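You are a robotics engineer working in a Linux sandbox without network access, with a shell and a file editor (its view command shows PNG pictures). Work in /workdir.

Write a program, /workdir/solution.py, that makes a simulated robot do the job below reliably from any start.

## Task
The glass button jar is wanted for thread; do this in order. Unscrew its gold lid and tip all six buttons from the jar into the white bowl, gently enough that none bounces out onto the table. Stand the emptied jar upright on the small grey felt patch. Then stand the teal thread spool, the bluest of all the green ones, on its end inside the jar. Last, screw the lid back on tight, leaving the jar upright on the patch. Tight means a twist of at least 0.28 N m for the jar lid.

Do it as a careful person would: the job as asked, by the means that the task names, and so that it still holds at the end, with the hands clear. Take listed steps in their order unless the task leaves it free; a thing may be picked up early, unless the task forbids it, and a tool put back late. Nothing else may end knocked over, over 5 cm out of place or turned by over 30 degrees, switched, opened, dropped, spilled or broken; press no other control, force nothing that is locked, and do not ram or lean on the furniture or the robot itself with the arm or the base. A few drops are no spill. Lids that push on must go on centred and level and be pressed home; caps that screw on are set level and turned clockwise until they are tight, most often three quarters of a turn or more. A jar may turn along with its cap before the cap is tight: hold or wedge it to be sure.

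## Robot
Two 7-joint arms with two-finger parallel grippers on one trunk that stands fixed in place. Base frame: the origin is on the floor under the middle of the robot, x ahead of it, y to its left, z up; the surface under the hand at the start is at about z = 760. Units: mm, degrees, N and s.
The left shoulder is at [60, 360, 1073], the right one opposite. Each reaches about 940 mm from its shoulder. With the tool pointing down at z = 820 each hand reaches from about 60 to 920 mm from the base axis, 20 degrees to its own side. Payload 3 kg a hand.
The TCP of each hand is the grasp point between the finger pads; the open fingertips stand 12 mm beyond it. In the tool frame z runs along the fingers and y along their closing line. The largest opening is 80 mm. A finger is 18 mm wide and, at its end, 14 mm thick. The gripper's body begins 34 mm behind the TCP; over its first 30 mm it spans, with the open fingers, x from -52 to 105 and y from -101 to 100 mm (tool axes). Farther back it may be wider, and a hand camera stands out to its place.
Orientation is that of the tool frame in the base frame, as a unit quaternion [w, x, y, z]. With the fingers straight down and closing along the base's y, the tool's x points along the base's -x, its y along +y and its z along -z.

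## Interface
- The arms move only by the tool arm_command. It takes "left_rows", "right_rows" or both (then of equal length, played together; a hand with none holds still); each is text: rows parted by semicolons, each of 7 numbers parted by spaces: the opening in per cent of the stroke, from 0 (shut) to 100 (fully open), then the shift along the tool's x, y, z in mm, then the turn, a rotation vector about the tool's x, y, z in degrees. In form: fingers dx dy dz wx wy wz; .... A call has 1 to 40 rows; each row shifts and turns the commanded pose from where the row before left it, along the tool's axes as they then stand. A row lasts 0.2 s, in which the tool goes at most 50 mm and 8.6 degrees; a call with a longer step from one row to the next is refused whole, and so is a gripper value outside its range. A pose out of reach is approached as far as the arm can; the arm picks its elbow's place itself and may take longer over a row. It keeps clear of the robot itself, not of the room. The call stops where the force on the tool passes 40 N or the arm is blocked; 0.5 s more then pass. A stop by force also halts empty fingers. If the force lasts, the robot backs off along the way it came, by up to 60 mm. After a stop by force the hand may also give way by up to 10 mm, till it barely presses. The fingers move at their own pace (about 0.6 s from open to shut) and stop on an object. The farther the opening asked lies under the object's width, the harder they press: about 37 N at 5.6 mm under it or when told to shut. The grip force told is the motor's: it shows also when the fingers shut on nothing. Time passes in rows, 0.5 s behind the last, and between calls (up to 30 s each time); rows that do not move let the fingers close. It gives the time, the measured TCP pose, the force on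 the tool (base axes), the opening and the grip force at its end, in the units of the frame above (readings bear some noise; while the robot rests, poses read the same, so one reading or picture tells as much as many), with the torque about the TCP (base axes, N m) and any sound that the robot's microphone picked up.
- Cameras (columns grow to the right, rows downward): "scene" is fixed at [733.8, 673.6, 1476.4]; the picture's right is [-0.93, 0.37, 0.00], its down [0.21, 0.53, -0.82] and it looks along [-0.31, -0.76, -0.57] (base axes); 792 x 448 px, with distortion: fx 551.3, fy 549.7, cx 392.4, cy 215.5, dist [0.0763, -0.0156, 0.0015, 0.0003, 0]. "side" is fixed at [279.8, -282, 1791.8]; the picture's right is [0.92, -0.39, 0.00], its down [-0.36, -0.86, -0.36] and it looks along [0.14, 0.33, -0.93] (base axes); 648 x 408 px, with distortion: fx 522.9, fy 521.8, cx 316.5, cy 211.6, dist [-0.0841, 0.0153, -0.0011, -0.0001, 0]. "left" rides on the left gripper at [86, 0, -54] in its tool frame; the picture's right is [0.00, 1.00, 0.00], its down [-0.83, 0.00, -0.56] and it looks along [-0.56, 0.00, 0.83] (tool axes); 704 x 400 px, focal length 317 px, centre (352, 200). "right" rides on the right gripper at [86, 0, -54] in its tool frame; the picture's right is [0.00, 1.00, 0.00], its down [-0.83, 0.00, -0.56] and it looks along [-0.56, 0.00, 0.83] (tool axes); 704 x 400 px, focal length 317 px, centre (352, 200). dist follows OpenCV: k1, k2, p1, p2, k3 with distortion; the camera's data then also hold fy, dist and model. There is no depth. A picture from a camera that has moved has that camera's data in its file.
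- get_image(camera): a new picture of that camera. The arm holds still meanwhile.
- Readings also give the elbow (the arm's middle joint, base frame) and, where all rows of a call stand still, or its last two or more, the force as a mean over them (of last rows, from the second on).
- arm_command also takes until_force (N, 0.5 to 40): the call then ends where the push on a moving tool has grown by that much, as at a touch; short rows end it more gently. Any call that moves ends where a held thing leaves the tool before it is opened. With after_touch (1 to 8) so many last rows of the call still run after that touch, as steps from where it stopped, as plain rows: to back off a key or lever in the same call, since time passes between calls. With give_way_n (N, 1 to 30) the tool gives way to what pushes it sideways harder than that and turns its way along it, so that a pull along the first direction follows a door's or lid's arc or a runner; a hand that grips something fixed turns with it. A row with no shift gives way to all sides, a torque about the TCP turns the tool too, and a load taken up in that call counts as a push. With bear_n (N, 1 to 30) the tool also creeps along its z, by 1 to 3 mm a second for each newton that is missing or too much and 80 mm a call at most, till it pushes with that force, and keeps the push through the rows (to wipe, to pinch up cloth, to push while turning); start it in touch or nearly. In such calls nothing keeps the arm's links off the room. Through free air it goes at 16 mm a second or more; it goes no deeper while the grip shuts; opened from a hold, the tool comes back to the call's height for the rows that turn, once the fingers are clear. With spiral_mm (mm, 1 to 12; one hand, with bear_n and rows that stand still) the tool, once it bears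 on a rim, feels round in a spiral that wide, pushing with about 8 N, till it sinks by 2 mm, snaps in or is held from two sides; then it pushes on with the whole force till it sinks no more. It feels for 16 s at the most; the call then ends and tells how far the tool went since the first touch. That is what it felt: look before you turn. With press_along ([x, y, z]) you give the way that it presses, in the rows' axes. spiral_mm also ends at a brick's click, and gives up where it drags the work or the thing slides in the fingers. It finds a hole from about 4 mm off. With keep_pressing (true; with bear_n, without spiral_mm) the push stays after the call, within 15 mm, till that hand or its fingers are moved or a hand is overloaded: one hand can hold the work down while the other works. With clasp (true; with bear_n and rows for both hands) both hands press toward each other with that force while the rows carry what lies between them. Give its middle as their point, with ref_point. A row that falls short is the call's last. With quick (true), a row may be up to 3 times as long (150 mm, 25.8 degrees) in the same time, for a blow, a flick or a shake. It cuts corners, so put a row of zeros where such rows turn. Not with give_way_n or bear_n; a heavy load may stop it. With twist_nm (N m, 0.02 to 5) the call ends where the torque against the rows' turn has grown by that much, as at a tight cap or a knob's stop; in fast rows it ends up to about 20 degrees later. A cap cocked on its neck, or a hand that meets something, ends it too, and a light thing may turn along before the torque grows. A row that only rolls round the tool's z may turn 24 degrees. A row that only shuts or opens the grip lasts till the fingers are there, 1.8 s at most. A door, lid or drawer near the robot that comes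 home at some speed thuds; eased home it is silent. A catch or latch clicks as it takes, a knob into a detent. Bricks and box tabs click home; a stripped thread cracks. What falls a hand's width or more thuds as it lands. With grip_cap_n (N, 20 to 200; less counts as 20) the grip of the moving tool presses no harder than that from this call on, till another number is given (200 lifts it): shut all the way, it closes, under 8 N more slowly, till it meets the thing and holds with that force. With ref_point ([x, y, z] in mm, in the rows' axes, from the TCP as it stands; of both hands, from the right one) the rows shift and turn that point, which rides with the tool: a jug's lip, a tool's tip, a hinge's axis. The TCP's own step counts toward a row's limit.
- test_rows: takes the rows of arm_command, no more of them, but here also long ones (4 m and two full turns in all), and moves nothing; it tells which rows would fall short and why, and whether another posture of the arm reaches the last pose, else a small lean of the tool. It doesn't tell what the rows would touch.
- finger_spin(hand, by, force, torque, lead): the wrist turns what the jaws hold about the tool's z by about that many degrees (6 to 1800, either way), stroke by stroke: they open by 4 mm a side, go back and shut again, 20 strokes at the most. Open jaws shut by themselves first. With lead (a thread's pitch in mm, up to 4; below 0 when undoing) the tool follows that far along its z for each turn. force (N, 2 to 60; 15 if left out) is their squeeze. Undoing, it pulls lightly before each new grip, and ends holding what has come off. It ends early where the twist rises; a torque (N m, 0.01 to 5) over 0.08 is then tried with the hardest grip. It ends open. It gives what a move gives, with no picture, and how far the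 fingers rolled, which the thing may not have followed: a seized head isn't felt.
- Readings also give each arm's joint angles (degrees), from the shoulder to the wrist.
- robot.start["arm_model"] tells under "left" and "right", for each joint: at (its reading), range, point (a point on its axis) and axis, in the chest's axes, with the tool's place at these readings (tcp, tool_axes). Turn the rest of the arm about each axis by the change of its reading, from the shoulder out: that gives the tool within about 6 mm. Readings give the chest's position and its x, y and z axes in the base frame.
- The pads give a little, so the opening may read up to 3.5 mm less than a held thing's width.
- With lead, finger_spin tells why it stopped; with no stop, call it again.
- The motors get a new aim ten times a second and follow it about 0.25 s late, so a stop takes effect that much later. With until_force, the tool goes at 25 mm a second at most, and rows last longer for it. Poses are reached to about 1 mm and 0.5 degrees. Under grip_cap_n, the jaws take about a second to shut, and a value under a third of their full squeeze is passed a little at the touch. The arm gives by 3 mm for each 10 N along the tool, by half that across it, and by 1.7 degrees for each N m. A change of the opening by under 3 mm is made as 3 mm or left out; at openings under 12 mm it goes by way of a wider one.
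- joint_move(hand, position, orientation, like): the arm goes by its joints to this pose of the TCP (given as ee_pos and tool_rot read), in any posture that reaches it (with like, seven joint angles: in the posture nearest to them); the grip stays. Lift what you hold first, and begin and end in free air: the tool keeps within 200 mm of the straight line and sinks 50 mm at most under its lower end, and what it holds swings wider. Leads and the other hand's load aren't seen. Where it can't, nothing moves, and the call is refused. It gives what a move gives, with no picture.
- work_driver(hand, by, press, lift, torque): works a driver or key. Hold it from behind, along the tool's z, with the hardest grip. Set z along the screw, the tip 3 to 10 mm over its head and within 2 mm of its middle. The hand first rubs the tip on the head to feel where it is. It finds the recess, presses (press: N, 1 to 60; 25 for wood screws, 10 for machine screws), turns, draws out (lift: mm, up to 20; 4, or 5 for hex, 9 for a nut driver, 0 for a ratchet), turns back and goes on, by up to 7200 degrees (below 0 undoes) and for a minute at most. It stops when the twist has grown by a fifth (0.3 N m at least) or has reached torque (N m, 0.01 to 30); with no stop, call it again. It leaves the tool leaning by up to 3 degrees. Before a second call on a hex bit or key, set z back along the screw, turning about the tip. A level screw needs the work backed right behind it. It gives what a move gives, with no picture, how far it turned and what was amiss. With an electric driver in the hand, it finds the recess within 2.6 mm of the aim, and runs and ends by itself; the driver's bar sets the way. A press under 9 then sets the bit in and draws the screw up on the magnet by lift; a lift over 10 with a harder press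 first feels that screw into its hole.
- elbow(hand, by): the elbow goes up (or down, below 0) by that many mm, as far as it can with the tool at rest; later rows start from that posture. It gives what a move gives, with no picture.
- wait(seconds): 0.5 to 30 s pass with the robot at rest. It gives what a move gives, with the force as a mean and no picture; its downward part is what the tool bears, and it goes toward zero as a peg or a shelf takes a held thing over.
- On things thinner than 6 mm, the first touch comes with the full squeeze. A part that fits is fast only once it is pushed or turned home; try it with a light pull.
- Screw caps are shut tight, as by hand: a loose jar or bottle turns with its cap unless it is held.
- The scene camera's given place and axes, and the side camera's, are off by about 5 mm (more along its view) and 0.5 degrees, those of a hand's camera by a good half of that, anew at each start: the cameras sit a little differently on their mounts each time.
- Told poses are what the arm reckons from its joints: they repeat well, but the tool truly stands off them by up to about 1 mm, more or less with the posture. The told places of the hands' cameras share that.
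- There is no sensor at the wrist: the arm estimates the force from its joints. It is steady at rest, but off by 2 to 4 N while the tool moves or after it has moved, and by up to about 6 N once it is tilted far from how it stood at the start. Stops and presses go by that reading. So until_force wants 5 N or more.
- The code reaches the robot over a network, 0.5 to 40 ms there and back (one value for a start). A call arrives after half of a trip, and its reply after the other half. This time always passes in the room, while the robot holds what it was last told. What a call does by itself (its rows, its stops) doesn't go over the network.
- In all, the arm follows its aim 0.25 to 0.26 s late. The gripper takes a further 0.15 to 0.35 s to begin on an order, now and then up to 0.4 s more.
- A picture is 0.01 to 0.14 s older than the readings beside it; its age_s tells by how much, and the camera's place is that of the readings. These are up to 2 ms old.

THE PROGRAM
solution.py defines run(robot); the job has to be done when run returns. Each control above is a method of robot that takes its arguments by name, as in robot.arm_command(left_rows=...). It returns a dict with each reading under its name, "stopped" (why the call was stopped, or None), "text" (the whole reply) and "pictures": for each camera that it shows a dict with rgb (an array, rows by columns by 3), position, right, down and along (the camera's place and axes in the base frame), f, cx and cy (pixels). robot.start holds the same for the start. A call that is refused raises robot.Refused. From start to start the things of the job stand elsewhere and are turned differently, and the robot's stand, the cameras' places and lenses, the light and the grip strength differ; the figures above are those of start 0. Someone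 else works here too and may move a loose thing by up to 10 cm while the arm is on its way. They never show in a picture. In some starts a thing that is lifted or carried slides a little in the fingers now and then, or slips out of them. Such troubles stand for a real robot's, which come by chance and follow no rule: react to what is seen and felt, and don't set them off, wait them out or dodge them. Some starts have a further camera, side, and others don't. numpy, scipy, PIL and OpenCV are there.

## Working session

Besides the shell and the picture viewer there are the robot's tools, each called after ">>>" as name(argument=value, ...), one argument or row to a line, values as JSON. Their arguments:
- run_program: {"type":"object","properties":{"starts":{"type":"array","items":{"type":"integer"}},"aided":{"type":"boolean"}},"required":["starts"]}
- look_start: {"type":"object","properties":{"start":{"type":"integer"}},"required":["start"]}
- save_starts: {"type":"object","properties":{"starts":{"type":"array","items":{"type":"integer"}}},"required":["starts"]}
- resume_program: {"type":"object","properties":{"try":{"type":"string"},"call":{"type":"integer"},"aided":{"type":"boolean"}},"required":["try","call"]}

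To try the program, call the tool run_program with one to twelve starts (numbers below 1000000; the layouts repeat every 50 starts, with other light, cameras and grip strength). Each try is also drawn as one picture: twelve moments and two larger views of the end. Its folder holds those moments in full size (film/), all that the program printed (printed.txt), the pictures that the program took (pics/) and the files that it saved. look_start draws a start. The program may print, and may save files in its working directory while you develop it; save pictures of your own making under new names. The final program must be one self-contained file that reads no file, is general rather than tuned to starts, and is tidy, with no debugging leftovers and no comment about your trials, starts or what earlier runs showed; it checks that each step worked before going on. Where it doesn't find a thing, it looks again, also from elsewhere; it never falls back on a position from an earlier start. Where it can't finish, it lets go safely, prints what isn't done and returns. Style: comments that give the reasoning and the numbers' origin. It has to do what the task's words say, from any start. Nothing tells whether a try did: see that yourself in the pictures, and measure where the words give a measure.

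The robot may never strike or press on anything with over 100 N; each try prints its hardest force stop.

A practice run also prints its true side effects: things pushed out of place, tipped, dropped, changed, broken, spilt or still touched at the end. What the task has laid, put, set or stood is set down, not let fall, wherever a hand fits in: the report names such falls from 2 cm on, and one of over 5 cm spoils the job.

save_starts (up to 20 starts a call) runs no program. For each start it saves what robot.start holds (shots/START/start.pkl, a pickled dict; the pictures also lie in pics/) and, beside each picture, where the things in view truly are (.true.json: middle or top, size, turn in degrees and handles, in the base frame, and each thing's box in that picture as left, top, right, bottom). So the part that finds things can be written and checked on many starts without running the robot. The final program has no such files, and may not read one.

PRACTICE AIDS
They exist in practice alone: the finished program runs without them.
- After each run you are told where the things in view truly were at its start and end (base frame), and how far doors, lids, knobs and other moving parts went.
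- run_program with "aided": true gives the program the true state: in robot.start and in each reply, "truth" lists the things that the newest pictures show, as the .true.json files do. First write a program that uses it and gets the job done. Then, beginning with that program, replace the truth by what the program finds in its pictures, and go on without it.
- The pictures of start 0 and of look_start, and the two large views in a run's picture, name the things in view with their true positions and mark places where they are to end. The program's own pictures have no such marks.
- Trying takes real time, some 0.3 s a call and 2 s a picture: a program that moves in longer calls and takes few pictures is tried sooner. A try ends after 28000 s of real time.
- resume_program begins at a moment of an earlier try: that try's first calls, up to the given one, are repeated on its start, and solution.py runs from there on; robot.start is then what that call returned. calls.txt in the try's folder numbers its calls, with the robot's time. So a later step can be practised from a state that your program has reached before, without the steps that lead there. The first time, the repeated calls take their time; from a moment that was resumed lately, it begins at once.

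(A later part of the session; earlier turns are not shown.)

```bash
cd /workdir && cat src/f_job.py | sed -n 421,800p
```

```text
    def hold_jar(self, holds):
        """Take the standing jar from the side."""
        holder = self.holder
        holder.fingers(80)
        for hold in holds[:4]:
            path = side_approach(self.jar, hold.heading)
            if holder.try_travel(hold.postures[0], path[0]) and holder.can_follow(path[1:]):
                break
        else:
            raise Trouble("the jar cannot be held")
        # The open fingers have 8 mm to spare on each side, so look once more at each stage.
        for back in (75, 40, 0):
            T = self.jar_in(holder.shoot(), self.jar, 60)
            if T is None or apart(T[:3, 3], self.jar) > 30:
                raise Trouble("the jar is no longer where it was")
            self.set_jar(T[:3, 3])
            if back:
                holder.go(side_hold(self.jar, hold.heading, back), step=15)
        self.hold = hold
        self.descend(holder, side_hold(self.jar, hold.heading))
        self.take(holder, "jar", pose(self.jar), JAR_BALLS, 2 * JAR_R)
        self.jar = at_height((holder.pose @ holder.held)[:3, 3], self.jar[2])

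    def release_jar(self):
        """Open the holder and draw it back the way it came, or upward if the arm has no room for that."""
        holder = self.holder
        if holder.cargo and self.hold:
            self.set_jar(self.jar)
        holder.fingers(80)
        self.hold = None
        back = unit(at_height(-holder.pose[:3, 2], 0))
        paths = [[moved(holder.pose, d * back + 3 * Z), moved(holder.pose, d * back + up * Z)]
                 for d, up in ((75, 60), (45, 80), (5, 90))]
        first, last = next(filter(holder.can_follow, paths), paths[-1])
        # A stretched arm swerves by 15 mm if it sets off briskly, and would brush the jar.
        shift = (first - holder.pose)[:3, 3]
        holder.go(*(moved(holder.pose, s * s * shift) for s in np.linspace(0, 1, 30)[1:]), last, step=15)

    def see_jar_in_hand(self):
        """A carried jar may have slid or swung in the fingers; the ring on its neck shows that."""
        holder = self.holder
        shot = holder.shoot()
        T = find_held_ring(shot, holder.pose, holder.pose @ holder.held)
        if not holder.loaded:
            raise Trouble("the jar slipped out")
        if T is not None:
            holder.held = np.linalg.inv(holder.pose) @ T
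            holder.load = carried(holder.held, JAR_BALLS)
        return shot

    def jar_is_firm(self):
        """Whether the pads are on the straight glass, which ends 66 mm up, and reach as far as its axis.

        Anywhere else their squeeze drives the jar further out of them.
        """
        tcp = np.linalg.inv(self.holder.held)[:3, 3]
        return tcp[2] < 64 and apart(tcp, (0, 0)) < 12.5

    def lift_jar(self):
        """Lift the held jar clear of the table, and make sure that it has come along."""
        holder = self.holder
        self.hold = None
        holder.shift(22 * Z, step=8)
        self.see_jar_in_hand()
        if not self.jar_is_firm():
            self.stand_here(holder)
            raise Trouble("the jar slid in the fingers")

    def workplaces(self, near, strokes=()):
        """Free places where both hands can work on the jar, the easy ones near the given one first."""
        jar = self.world.things.pop("jar", None)
        between = at_height(self.left.arm.shoulder + self.right.arm.shoulder, TABLE) / 2 + 330 * X
        spots = self.free_spots((at_height(near, TABLE) + between) / 2, JAR_R + 40, 10)
        spots = [p for p in spots if apart(p, near) > 50]
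        costs = [(hold.cost + apart(p, near) / 100, p) for p in spots for hold in self.holds(p, strokes)[:1]]
        if jar:
            self.world.things["jar"] = jar
        return [p for _, p in sorted(costs, key=lambda c: c[0])[:3]]

    def shift_jar(self, places):
        """Move the jar with the worker, by its lid or neck, where the holder cannot do it."""
        worker = self.worker
        top = self.jar + (LID_TOP if self.capped else JAR_H + 0.5) * Z
        holds = [top_hold(top, h, lean) for h in range(-180, 180, 30) for lean in (25, 10)]
        worker.fingers(80)
        T = holds[worker.reach([[moved(T, 80 * Z), T] for T in holds], skip=("jar",))]
        was, seen = self.jar, self.jar_in(worker.shoot(), self.jar, 60)
        if seen is None or apart(seen[:3, 3], was) > 15:
            raise Trouble("the jar is no longer where it was")
        self.set_jar(seen[:3, 3])
        T = moved(T, self.jar - was)
        worker.go(moved(T, 30 * Z))
        self.descend(worker, T)
        self.take(worker, "jar", pose(self.jar), JAR_BALLS, 2 * LID_R if self.capped else 48)
        if places and apart(places[0], self.jar) < 45:   # so short a way needs only to clear the felt's edge
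            worker.shift(7 * Z, step=3)
            self.set_down(worker, upright(worker.held, worker.pose[:3, :3], places[0]), 5)
        else:
            worker.shift(22 * Z, step=8)
            if not self.carry_jar(worker, places):
                raise Trouble("the jar cannot be carried there")
        worker.shift(70 * Z)

    # ---- step 1: the lid comes off

    def lid_hand_over(self, hold):
        """Bring the worker over the jar, at the angle where its strokes begin."""
        path = lid_work(self.jar + LID_TOP * Z, hold.heading, *hold.ends)
        self.worker.reach([path], skip=("jar",), other_q=hold.postures[-1], paired=True)
        if not self.worker.can_follow(path[1:]):
            raise Trouble("the arm has no room to turn the lid here")

    def grip_lid(self, top):
        """Shut the worker's fingers on the lid of the held jar, and give its top's place as they feel it.

        Off centre, the two arms bend toward each other by just as much as they miss.
        """
        hands = (self.worker, self.holder)
        before = [hand.read("ee_pos") for hand in hands]
        self.take(self.worker, "lid", pose(top), LID_BALLS, 2 * LID_R)
        own, other = (hand.read("ee_pos") - p for hand, p in zip(hands, before))
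        closing = unit(at_height(self.worker.pose[:3, 1], 0))
        return top + closing * np.clip((own - other) @ closing, -4, 4)

    def open_jar(self):
        worker, holder = self.worker, self.holder
        holds = self.plan_hold(OPENING)
        if not self.capped:   # the lid came off in an earlier attempt
            return self.see_lid()
        self.rest(worker)
        self.hold_jar(holds)
        heading, (start, end), holding = self.hold.heading, self.hold.ends, holder.aim
        worker.fingers(80)
        self.lid_hand_over(self.hold)
        seen = self.jar_in(worker.shoot(), self.jar, 20)
        if seen is None or not self.capped:
            raise Trouble("the lid was lost from sight")
        top = (at_height(seen[:3, 3], self.jar[2]) + self.jar) / 2 + LID_TOP * Z   # both cameras count alike
        first = stroke(top, heading, start, end)[0]
        worker.go(moved(first, 30 * Z))
        self.descend(worker, first, 3)
        rise = PITCH * (end - start) / 360
        for turned in range(end - start, 900, end - start):
            top = self.grip_lid(top)
            poses = stroke(top, heading, start, end, rise)
            if worker.follow(poses[1:], twist=5):
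                raise Trouble("the lid would not turn")
            # The thread is a little over three quarters of a turn long: from there on, try a light pull.
            top = top + rise * (turned < 360) * Z
            if turned > 340:
                if not worker.feel(moved(poses[-1], 14 * Z), step=1.5, force=7):
                    break
                worker.follow(poses[-1:], step=2)
                holder.follow([holding])   # the stop has left it where the pull took it
            worker.fingers(70)
            worker.go(*stroke(top, heading, end, start), twist=8)
        else:
            raise Trouble("the lid does not come off")
        self.capped, self.lid = False, top
        worker.go(moved(worker.pose, 20 * Z), moved(worker.pose, 30 * Z + 45 * toward(heading)), step=15)
        self.put_aside(worker, self.lid_spots())

    def lid_spots(self):
        """Free places for the lid, the handy ones first.

        It should not lie in the way of the hand that will hold the jar on the felt, and the other
        hand should reach it with ease.
        """
        felt = self.felt[:3, 3]
        spots = self.free_spots((felt + self.worker.pose[:3, 3]) / 2, 72, 20)
        for hold in self.holds(felt, CLOSING)[:1]:
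            corridor = np.linspace(felt, felt - 260 * toward(hold.heading), 10)
            picks = [[top_hold(p + LID_H * Z, h)] for p in spots for h in range(0, 360, 60)]
            parked = hold.holder.arm.postures(hold.holder.rest_pose)[0]
            easy = {i // 6 for cost, i, _ in hold.holder.other.rank(picks, other_q=parked) if cost < 6}
            order = sorted(range(len(spots)), key=lambda i: (i not in easy, apart(corridor, spots[i]).min() < 150))
            spots = [spots[i] for i in order]
        return spots

    def put_aside(self, hand, spots):
        """Lay the lid or the spool on one of these spots, the first ones by preference."""
        R, held = hand.pose[:3, :3], hand.held
        if hand.cargo == "lid":
            level, height = swing(R @ held[:3, 2], Z) @ R, LID_H
        else:   # the spool lies stable on its side, so it is put down that way
            R = min((tool(0, lean) for lean in range(-60, 61, 5)), key=lambda R: abs(R[2] @ held[:3, 2]))
            level, height = swing(R @ held[:3, 2], unit(at_height(R @ held[:3, 2], 0))) @ R, SPOOL_R + 0.5
        goals = [spun(pose(p + height * Z - level @ held[:3, 3], level), p, a)
                 for p in spots for a in range(0, 360, 30)]
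        paths = [[moved(T, 45 * Z), moved(T, 6 * Z)] for T in goals]
        bias = np.arange(len(paths)) // 12 * 0.3
        if hand.cargo == "spool":   # it is to lie so that its end is easy to take next
            ends = [spool_hold(*(T @ held)[:3, [3, 2]].T) for T in goals]
            costs = {i: cost for cost, i, _ in hand.rank([[backed(T, 75), T] for T in ends], load=NO_LOAD)}
            bias += [costs.get(i, 30) for i in range(len(goals))]
        self.set_down(hand, goals[hand.reach(paths, bias=bias)])
        hand.shift(80 * Z)

    # ---- step 2: the buttons go into the bowl

    def pour(self):
        holder = self.holder
        if holder.cargo != "jar":
            self.see_bowl()
            holds = self.plan_hold(())
            self.rest(self.worker)
            self.hold_jar(holds)
        self.rest(self.worker)
        self.lift_jar()
        doubt = True
        for _ in range(4):
            way, carry = self.plan_pour()
            holder.go(*carry, step=18, twist=5)
            if self.tip(way, doubt):
                return
            was = self.bowl
            self.see_bowl()
            self.rest(self.worker)
            doubt = apart(self.bowl, was) > 10   # if it is where it was, the holder just can't see it
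        raise Trouble("the bowl does not stay in its place")

    def tip(self, way, doubt):
        """Tip the jar out and right it again. Tells whether that was done.

        Up to 90 degrees the buttons stay in, and the holder's camera checks the bowl past the jar.
        From there it goes at 7 degrees a second, so that they start to slide on a slight slope.
        """
        holder = self.holder
        for stage, end, twist in ((0, 6, 5), (6, 9, 5), (9, 17, 1.5)):
            shot = self.see_jar_in_hand()
            holder.hide_load(shot)
            bowl, _ = find_bowl(shot, self.bowl, 15, least=0.3)
            if bowl is not None:
                self.set_bowl(bowl[:3, 3])
            poses = pouring(self.bowl, *way, holder.held)
            if not self.jar_is_firm() or (bowl is None and doubt):
                holder.go(*poses[stage::-1], step=20, twist=7)
                if not self.jar_is_firm():
                    raise Trouble("the jar slid in the fingers")
                return False
            holder.go(*poses[stage + 1:end + 1], step=3 * twist, twist=twist)
        holder.go(*poses[:-5:-1], *poses[-3:], twist=5)   # rocking back and forth frees a jam in the neck
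        holder.go(*poses[::-1], step=20, twist=7)
        self.see_jar_in_hand()
        return True

    def plan_pour(self):
        """The handiest direction and roll for tipping, and the way to where the tipping begins."""
        holder = self.holder
        ways = [(h, roll) for h in range(-180, 180, 20) for roll in (-75, -50, -25, 0, 25, 50, 75)]
        tips = [pouring(self.bowl, *way, holder.held) for way in ways]
        # The gripper keeps the mouth 3 cm higher in some rolls than in others; a short fall is gentler.
        falls = [np.mean([(T @ holder.held @ (0, 0, JAR_H, 1))[2] for T in tip[10:15]]) - TABLE for tip in tips]
        ways, costs, paths = zip(*[(way, cost + fall / 10, path + tip[1:]) for way, tip, fall in zip(ways, tips, falls)
                                   for cost, path in self.level_paths(holder, tip[:1])])
        clear = []
        for cost, i, postures in holder.rank(paths, True, costs, skip=("bowl",)):
            # Jar and arm must keep off the bowl on their way there; only when tipped may the jar dip in.
            carry = len(densify([holder.pose, *paths[i][:4]], 45, 12))
            cost += holder.strain(postures[None, 1:carry])[0] / 2
            if np.isfinite(cost + holder.strain(postures[None, carry:], load=NO_LOAD)[0]):
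                clear.append((cost, i))
        for _, i in sorted(clear):
            if holder.can_follow(paths[i]):
                return ways[i], paths[i][:4]
        raise Trouble("no way to pour from this hold")

    # ---- step 3: the jar stands on the felt

    def felt_places(self):
        """The felt's middle, or a place along it if only that lets both hands work there later."""
        middle, along = self.felt[:3, 3], self.felt[:3, 0]
        places = (middle, middle + 14 * along, middle - 14 * along)   # the jar has 19 mm to spare that way
        return next(([p] for p in places if self.holds(p, CLOSING)), [middle])

    def check_empty(self):
        """Look straight down into the jar on the felt, and tip it again if a button stayed in."""
        for again in range(3):
            if again:
                self.pour()
            self.jar_to_felt()
            if not buttons_in(self.worker.look(self.jar + LID_TOP * Z, 150, (0,)), self.jar):
                break
        else:
            self.flaws.append("something still showed in the jar after it was tipped three times")
        self.check_bowl()

    def check_bowl(self):
        """Buttons should show in the bowl and none beside it. A spill can't be undone, only told."""
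        self.see_bowl()
        self.shot.shown[self.shot.cover(JAR_SHAPE + self.jar)] = 0
        spots = dark_spots(self.shot, self.bowl, 160)
        outside = [p for p in spots if apart(p, self.bowl) > BOWL_R + 15 and apart(p, self.lid) > LID_R + 25
                   and not self.on_felt(p, -15) and self.world.bare[cell_of(p)] > 30]
        # One button covers about 70 points of the grid.
        if (apart(spots, self.bowl) < BOWL_R).sum() < 40 or len(outside) > 40:
            self.flaws.append("not all buttons seem to lie in the bowl")

    def jar_to_felt(self):
        holder = self.holder
        for inset in (29, 29, 29, 26, 20):   # its foot has a radius of 29 mm; at last, most of it has to do
            self.see_felt()
            if holder.cargo != "jar":
                self.see_jar()
                if self.on_felt(self.jar, inset):
                    return
                self.shift_jar([self.felt[:3, 3]] if self.capped else self.felt_places())
                continue
            self.rest(self.worker)
            if not (self.carry_jar(holder, self.felt_places())
                    or self.carry_jar(holder, self.workplaces(self.felt[:3, 3]))
                    or self.carry_jar(holder, self.free_spots(holder.pose[:3, 3], JAR_R + 20))):
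                raise Trouble("nowhere to stand the jar")
            self.release_jar()
            self.rest(holder)
        raise Trouble("the jar is not on the felt")

    # ---- step 4: the spool stands in the jar

    def spool_grips(self):
        """Holds on the spool as it lies or stands: (tool pose, spool pose, fit for the jar).

        A hold fit for the jar is on the end that will be the top. The spool's z points to that end.
        """
        centre, axis = self.spool[:3, 3], self.spool[:3, 2]
        if abs(axis[2]) > 0.5:
            return [(pads_at(centre + (SPOOL_L / 2 - 3) * Z, tool(h, 30)), pose(centre), True)
                    for h in range(0, 360, 30)]
        taken, grips = obstacles_round(self.shot, self.spool) - centre, []
        end = SPOOL_L / 2 - 1
        for top in (axis, -axis):
            lengthwise, across = taken @ top, taken @ np.cross(Z, top)
            for at, lean in ((end, 30), (end, 36), (0, 0), (0, 15), (0, 30), (10, 33), (8, 38), (8, 42)):
                # A slanting finger covers this much; it is 14 mm thick and stands off by 3.5.
                if ((lengthwise > at - 15) & (lengthwise < at + 11 + lean / 3) & (abs(across) < 37.5)).sum() < 6:
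                    grips.append((spool_hold(centre, top, at, lean), pose(centre, swing(Z, top)), at == end))
        return grips

    def roll_spool(self):
        """Roll the spool away from its neighbours under the shut fingertips, to make room."""
        worker, centre, axis = self.worker, self.spool[:3, 3], self.spool[:3, 2]
        taken, across = obstacles_round(self.shot, self.spool) - centre, np.cross(Z, axis)
        beside = taken[abs(taken @ axis) < SPOOL_L / 2] @ across
        gaps = [np.sort(np.append(side * beside[side * beside > 0], [90] * 4))[3] for side in (1, -1)]
        out = across if gaps[0] > gaps[1] else -across
        # The spool goes half as far as the fingertips, and 24 mm is all that their width allows.
        distance = min(24, 42 - min(gaps), abs(gaps[0] - gaps[1]) / 2)
        if distance < 3:
            raise Trouble("there is no room round the spool")
        paths = []
        for R in [tool(heading_of(top), lean) for top in (axis, -axis) for lean in (10, -10, -20, -30, -36, -42)]:
            tip = min(PAD_CORNERS @ R.T, key=lambda corner: corner[2])
            T = pose(centre + SPOOL_R * Z - distance / 2 * out - tip, R)
            end = moved(T, 2 * distance * out)
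            paths.append([backed(T, 60), moved(T, 5 * Z), T, end, moved(backed(end, 45), 20 * Z)])
        worker.fingers(0)
        path = paths[worker.reach(paths, skip=("spool",))]
        shift = self.spool_shift()
        worker.go(moved(path[1], shift), step=15)
        if not worker.feel(moved(path[2], shift - 6 * Z), step=1, force=5):
            raise Trouble("the fingertips missed the spool")
        # 1.8 mm into the arm's give are about 6 N: enough for the pads to drive it.
        press = moved(worker.pose, -1.8 * Z)
        worker.follow([press, moved(press, 2 * distance * out), moved(press, 2 * distance * out + 5 * Z)], step=4)
        worker.go(moved(backed(worker.pose, 45), 20 * Z))
        self.set_spool(moved(self.spool, distance * out))

    def spool_shift(self):
        """A last look from the hand's present pose: how far the spool is from where it was taken to be."""
        shot = self.worker.shoot()
        teal = tealness(shot, self.divide - 0.1)   # the hand shades it
        T, share = fit_outline([(shot, teal)], SPOOL_SHAPE, self.spool, ON_TABLE, 8)
        if share < 0.4 or apart(T[:3, 3], self.spool[:3, 3]) > 8:
            raise Trouble("the spool is no longer where it was")
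        shift = T[:3, 3] - self.spool[:3, 3]
        self.set_spool(T)
        return shift

    def pick_spool(self):
        """Pick the spool up, and tell whether the hold is fit for the jar."""
```

```bash
cd /workdir && cat src/f_job.py | sed -n 801,1170p
```

```text
        worker = self.worker
        for _ in range(4):
            self.see_spool()
            grips = self.spool_grips()
            paths = [[backed(T, 55), T] for T, _, _ in grips]
            if worker.rank(paths, skip=("spool",)):
                break
            self.roll_spool()
        worker.fingers(42)
        # Leaning by over 33 degrees, the box on the hand may come to rest on other spools.
        bias = [10 * (not fit) + max(0, angle_between(T[:3, 2], -Z) - 33) / 2
                + sum(6 * closeness(angle_between(T[:3, 2], z), 40) for z in self.missed) for T, _, fit in grips]
        T, spool, fit = grips[worker.reach(paths, skip=("spool",), bias=bias)]
        self.missed.append(T[:3, 2])
        shift = self.spool_shift()
        worker.go(moved(backed(T, 35), shift))
        self.descend(worker, moved(T, shift), 6)
        self.take(worker, "spool", moved(spool, shift), SPOOL_BALLS, 2 * SPOOL_R)
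        self.missed.clear()
        worker.go(moved(worker.pose, 12 * Z), moved(backed(worker.pose, 45), 25 * Z), step=12)
        self.see_spool_in_hand(worker.shoot())
        return fit

    def see_spool_in_hand(self, *shots):
        worker = self.worker
        # In the hand's shadow it looks less blue by up to 0.15.
        T, share = fit_outline([(shot, tealness(shot, self.divide - 0.15)) for shot in shots], SPOOL_SHAPE,
                               worker.pose @ worker.held, (4, 4, 4, 6, 6, 6), 8)
        if share < 0.3 or not worker.holds(2 * SPOOL_R):
            raise Trouble("the spool slipped")
        worker.held = np.linalg.inv(worker.pose) @ T
        worker.load = carried(worker.held, SPOOL_BALLS)

    def over_mouth(self, R, clearance):
        """Tool pose with the held spool upright over the jar, its lower end so far above the rim."""
        return upright(self.worker.held, R, self.jar + (JAR_H + clearance + STUB + SPOOL_L / 2) * Z)

    def into_mouth(self, R):
        """The same, lowered until the pads are just above the rim: they don't fit through it."""
        T = self.over_mouth(R, 0)
        lowest = (PAD_CORNERS @ T[:3, :3].T + T[:3, 3])[:, 2].min()
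        return moved(T, (self.jar[2] + JAR_H + 1.5 - lowest) * Z)

    def line_up(self, R):
        """Bring the held spool upright over the middle of the mouth, where it has 2.5 mm of play.

        A camera judges well only across its view. So the holder looks on from the side, and
        the ring, which both see, ties the two pictures together.
        """
        worker, holder = self.worker, self.holder
        ahead = heading_of(R[:, 2])
        sides = [(ahead + side * angle, slant) for side in (1, -1) for angle in (90, 110, 130) for slant in (60, 70)]
        try:
            holder.reach([[holder.view(self.jar + (JAR_H + 10) * Z, 240, h + flip, -slant if flip else slant)]
                         for h, slant in sides for flip in (0, 180)])
        except Trouble:
            pass   # one view has to do; the way down is felt for in any case
        for _ in range(5):
            shots = [worker.shoot(), holder.shoot()]
            shots[1].hide_gripper(worker.pose, worker.read("opening"), 3)
            rings = [find_ring(shot, self.jar[2], self.jar, 30, (5, 5, 2, 0.01, 0.01, 0.01)) for shot in shots]
            if rings[0] is None:
                raise Trouble("the jar is no longer where it was")
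            self.set_jar(rings[0][:3, 3])
            if rings[1] is None:
                shots.pop()
            else:
                shots[1].frame = moved(shots[1].frame, (rings[0] - rings[1])[:3, 3])
            self.see_spool_in_hand(*shots)
            T = self.over_mouth(R, 8)
            if np.linalg.norm(T[:3, 3] - worker.pose[:3, 3]) < 0.8:
                break
            worker.go(T, step=8)

    def insert_spool(self):
        worker = self.worker
        for _ in range(4):
            if self.pick_spool():
                break
            self.put_aside(worker, self.free_spots((self.jar + self.spool[:3, 3]) / 2, 72))
        else:
            raise Trouble("no hold on the spool's end")
        turns = [tool(h, 60) for h in range(0, 360, 20)]
        R = turns[worker.reach([[self.over_mouth(R, 35), self.into_mouth(R)] for R in turns], skip=("jar",))]
        # The camera is under the hand now. 15 mm over the rim it still clears the jar, wherever
        # that may be, and sees the spool and the ring in one picture.
        for _ in range(3):
            worker.go(self.over_mouth(R, 15), step=10)
            self.line_up(R)
            if self.attempt("lowering the spool", lambda: self.descend(worker, self.into_mouth(R), 4)):
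                break
        else:
            raise Trouble("the spool does not go through the mouth")
        worker.fingers(55)
        worker.go(moved(worker.pose, 25 * Z), moved(backed(worker.pose, 50), 60 * Z))
        self.spool = pose(self.jar)
        self.rest(self.holder)

    def rock_jar(self):
        """Stand a leaning spool up. With the jar on its side the spool comes to lie along the glass,
        and it stays there while the jar is slowly stood up again."""
        holder = self.holder
        holds = self.plan_hold(())
        self.rest(self.worker)
        self.hold_jar(holds)
        self.lift_jar()
        inward = unit(at_height(holder.arm.shoulder - self.jar, 0))   # a stretched arm has to draw in first
        paths = [[holder.pose] + laying_over(moved(holder.pose @ holder.held, shift), h, holder.held)
                 for h in range(0, 360, 30) for shift in (0 * Z, 120 * inward + 50 * Z)]
        ranked = holder.rank(paths, from_here=True, bias=[(path[-1][2, 3] - TABLE) / 30 for path in paths])
        path = next((paths[i] for _, i, _ in ranked if holder.can_follow(paths[i])), None)
        if path is None:
            raise Trouble("no room to rock the jar")
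        holder.go(*path, step=10, twist=4)
        holder.go(*path[::-1], step=6, twist=2.5)
        self.see_jar_in_hand()
        self.stand_here(holder)
        self.release_jar()
        self.rest(holder)

    def spool_to_jar(self):
        self.rest(self.holder)
        self.jar_to_felt()
        if self.spool_in_jar() is None:
            self.insert_spool()
        self.keep_spool_upright()

    def keep_spool_upright(self):
        for _ in range(3):
            lean = self.spool_in_jar()
            if lean is None:
                raise Trouble("the spool is not in the jar")
            if lean < 2.5:
                return
            self.rock_jar()
        raise Trouble("the spool leans in the jar")

    def spool_in_jar(self):
        self.see_jar()
        return spool_lean(self.worker.look(self.jar + JAR_H * Z, 200, (0,)), self.jar)

    # ---- step 5: the lid goes back on

    def pick_lid(self):
        worker = self.worker
        self.see_lid()
        worker.fingers(80)
        holds = [top_hold(self.lid, h) for h in range(0, 360, 30)]
        T = holds[worker.reach([[moved(T, 80 * Z), moved(T, 3 * Z)] for T in holds], skip=("lid",))]
        was, shot = self.lid, worker.shoot()
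        seen = find_lid(shot, was[2], was, 40, slack=(5, 5, 1, 0.01, 0.01, 0.01))
        if seen is None or apart(seen[:3, 3], was) > 15:
            raise Trouble("the lid is no longer where it was")
        self.set_lid(seen[:3, 3])
        worker.go(moved(T, self.lid - was + 25 * Z))
        self.descend(worker, moved(T, self.lid - was), 3)
        self.take(worker, "lid", pose(self.lid), LID_BALLS, 2 * LID_R)
        worker.shift(60 * Z, step=12)
        if open_side_up(shot, seen[:3, 3]):
            self.pass_lid()
            raise Trouble("the lid lay open side up and had to be turned over")

    def pass_lid(self):
        """Turn the held lid over: the other hand takes it from the far face and becomes the worker."""
        giver, taker = self.worker, self.holder
        middle = (giver.arm.shoulder + taker.arm.shoulder) / 2 + 400 * X
        across = swing(Z, unit(taker.arm.shoulder - giver.arm.shoulder))
        over = pose(-LID_H * Z, turn(X, 180))
        closing = heading_of((giver.held @ over)[1, :3])   # the two pairs of fingers are to cross
        holds = [top_hold(np.zeros(3), closing + flip, 0) for flip in (0, 180)]
        lids = [pose(middle, turn(Z, yaw) @ across @ turn(Z, roll))
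                for yaw in (-25, 0, 25) for roll in range(0, 360, 30)]
        gives = [[lid @ np.linalg.inv(giver.held @ over)] for lid in lids]
        takes = [[[lid @ moved(T, 100 * Z), lid @ T] for T in holds] for lid in lids]
        costs = {i: cost + more for cost, i, way in giver.rank(gives)
                 for more, _, _ in taker.rank(takes[i], other_q=way[-1], paired=True)[:1]}
        i = giver.reach(gives, bias=[costs.get(i, 100) for i in range(len(lids))])
        taker.fingers(80)
        T = takes[i][taker.reach(takes[i], paired=True)][-1]
        taker.go(backed(T, 25))
        self.descend(taker, T, 3)
        self.take(taker, "lid", lids[i], LID_BALLS, 2 * LID_R)
        giver.fingers(80)
        self.worker, self.holder = taker, giver
        giver.shift(90 * T[:3, 2], step=15)
        self.rest(giver)

    def seat_lid(self):
        """Set the held lid level on the neck, by the holder's camera, and give its top's place."""
        worker, holder = self.worker, self.holder
        self.see_jar_in_hand()
        neck = (holder.pose @ holder.held)[:3] @ (0, 0, RING_H, 1)
        top = at_height(neck, self.jar[2] + LID_TOP + 3)   # the lid rests 3 mm above where it is tight
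        R = worker.pose[:3, :3]
        # 20 mm higher its skirt, 12 mm deep, clears the rim even if the lid has swung in the fingers.
        worker.go(upright(worker.held, R, top + 40 * Z))
        worker.go(upright(worker.held, R, top + 20 * Z), step=8)
        for _ in range(4):
            shot = holder.shoot()
            shot.hide_gripper(worker.pose, worker.read("opening"), 2)
            T, share = fit_outline([(shot, goldness(shot))], LID_SHAPE, worker.pose @ worker.held,
                                   (3, 3, 3, 5, 5, 5), 6)
            if share < 0.4 or not worker.holds(2 * LID_R):
                raise Trouble("the lid slipped")
            worker.held = np.linalg.inv(worker.pose) @ T
            if apart(T[:3, 3], top) < 0.7 and angle_between(T[:3, 2], Z) < 1.5:
                break
            worker.go(upright(worker.held, R, top + 16 * Z), step=8)
        touched = worker.feel(upright(worker.held, R, top - 5 * Z), step=1, force=5)
        if touched and (worker.pose @ worker.held)[2, 3] > top[2] + 3:   # it has only 1.5 mm of play on the rim
            worker.follow([worker.pose], bear_n=6, spiral_mm=3, press_along=(-worker.pose[2, :3]).tolist())
            worker.aim = worker.pose
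        rest = (worker.pose @ worker.held)[:3, 3]
        if not touched or rest[2] > top[2] + 3:
            worker.shift(25 * Z, step=5)
            raise Trouble("the lid does not sit on the neck")
        return rest

    def close_jar(self):
        self.rest(self.holder)
        self.see_jar()
        if not self.capped:   # the last chance to look inside
            self.keep_spool_upright()
        holds = self.plan_hold(CLOSING)
        worker, holder = self.worker, self.holder
        self.rest(holder)
        if not self.capped:   # otherwise it is on from an earlier attempt
            self.pick_lid()
        self.lid_hand_over(holds[0])
        self.hold_jar(holds)
        self.lid_hand_over(self.hold)
        if self.capped:
            top = self.jar + (LID_TOP + 1.5) * Z
            worker.fingers(80)
            worker.go(moved(stroke(top, self.hold.heading, *self.hold.ends)[0], 30 * Z))
        else:
            top = self.seat_lid()
            worker.fingers(70)
            self.capped = True
        twist = self.screw_down(top)
        worker.fingers(80)
        worker.go(moved(worker.pose, 35 * Z), moved(worker.pose, 80 * Z + 25 * toward(self.hold.heading)))
        shot = holder.shoot()
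        T, share = fit_outline([(shot, goldness(shot))], CAPPED_SHAPE, pose(self.jar + LID_TOP * Z), ANY_WAY, 6)
        self.release_jar()
        # A cocked lid feels tight too, but it slants and stands high.
        if share > 0.5 and (angle_between(T[:3, 2], Z) > 6 or T[2, 3] > self.jar[2] + LID_TOP + 2.5):
            self.open_jar()
            raise Trouble("the lid sat crooked")
        if twist < 1.5 * TIGHT:
            raise Trouble("the lid is not tight")
        print(f"The lid is tightened to about {twist:.2f} N m.")
        self.let_go()

    def screw_down(self, top):
        """Turn the lid clockwise until it is tight, and give the greatest twist that was felt.

        The hands feel the twist with opposite signs; their mean is good to about 0.1 N m. It grows
        by 0.02 N m a degree, and from 0.7 on the fingers slip, so the aim is 0.6.
        """
        worker, holder = self.worker, self.holder
        heading, (start, end) = self.hold.heading, self.hold.ends
        lowest, best, unloaded = self.jar[2] + LID_TOP, 0.0, []

        def reading():
            return (worker.read("moment")[2] - holder.read("moment")[2]) / 2

        for _ in range(720 // (start - end)):
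            worker.go(top_hold(top, heading + 180 + start), twist=8, step=8)
            top = self.grip_lid(top)
            unloaded.append(reading())
            sink = max(PITCH * (end - start) / 360, lowest - top[2])
            worker.follow(stroke(top, heading, start, end, sink)[1:], twist=5, twist_nm=0.3)
            angle, beyond = (heading_of(worker.aim[:3, 1]) - 90 - heading) % 360 - 180, 0
            # From the first resistance on, go by small steps and read the twist after each.
            while True:
                twist = reading() - np.median(unloaded)
                best = max(best, twist)
                tight = best > 0.6 or beyond > 14
                if tight or angle < end + 1:
                    break
                step = min(np.interp(twist, (0.1, 0.2, 0.5), (8, 4, 1.5)), angle - end)
                angle -= step
                beyond += step * (best > 1.5 * TIGHT)
                worker.follow([top_hold(top + sink * Z, heading + 180 + angle)])
            top = top + sink * Z
            worker.fingers(70)
            worker.go(*stroke(top, heading, angle, start), twist=8)   # from here it can also rise as it came
            if tight:
                break
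        return best

    # ---- when something goes wrong

    def free_worker(self):
        worker = self.worker
        if worker.loaded:
            if worker.cargo == "jar":
                self.stand_here(worker)
            elif worker.cargo == "spool" or not self.on_neck():
                worker.shift(40 * Z, step=10)
                self.put_aside(worker, self.free_spots(worker.pose[:3, 3], 72))
        if worker.cargo:
            worker.fingers(80)
        if worker.pose[2, 3] < TABLE + 170:
            worker.shift(70 * Z)

    def on_neck(self):
        """Whether the lid in the worker's fingers is down on the jar."""
        top = (self.worker.pose @ self.worker.held)[:3, 3]
        return apart(top, self.jar) < 10 and top[2] < self.jar[2] + LID_TOP + 8

    def free_holder(self):
        holder = self.holder
        lifted = holder.loaded and self.hold is None
        if lifted and not self.carry_jar(holder, self.free_spots(holder.pose[:3, 3], JAR_R + 20)):
            self.stand_here(holder)
        if lifted or holder.pose[2, 3] < TABLE + 100:
            self.release_jar()
        elif holder.cargo:
            holder.fingers(80)

    def stand_here(self, hand):
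        below = at_height((hand.pose @ hand.held)[:3, 3], TABLE + FELT_H)
        self.set_down(hand, upright(hand.held, hand.pose[:3, :3], below))

    def let_go(self):
        """Put down whatever is still held and bring both hands clear."""
        acts = [self.free_worker, self.free_holder, lambda: self.rest(self.worker), lambda: self.rest(self.holder)]
        for _ in range(4):   # one arm may have been in the other's way
            if all([self.attempt("letting go", act) for act in acts]):
                break
        self.worker, self.holder = self.left, self.right

    def attempt(self, name, step):
        try:
            step()
            return True
        except (Trouble, self.worker.robot.Refused) as trouble:
            print(f"While {name}: {trouble}")
            return False

    def persist(self, name, step):
        """Try a step until it works, each time anew with empty hands. Tells whether it did."""
        for _ in range(8):
            if self.attempt(name, step):
                return True
            self.let_go()
            if self.left.cargo or self.right.cargo:
                break
        return False


def run(robot):
    job = Job(robot)
    steps = [("finding the things", job.survey), ("unscrewing the lid", job.open_jar),
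             ("tipping the buttons into the bowl", job.pour), ("standing the emptied jar on the felt", job.check_empty),
             ("standing the spool in the jar", job.spool_to_jar), ("screwing the lid on", job.close_jar),
             ("leaving the jar on the felt", job.jar_to_felt)]
    for number, (name, step) in enumerate(steps):
        if not job.persist(name, step):
            print("Not done:", ", ".join(name for name, _ in steps[number:]))
            return
    job.let_go()
    print("Finished, but " + " and ".join(job.flaws) if job.flaws else "Done.")
```

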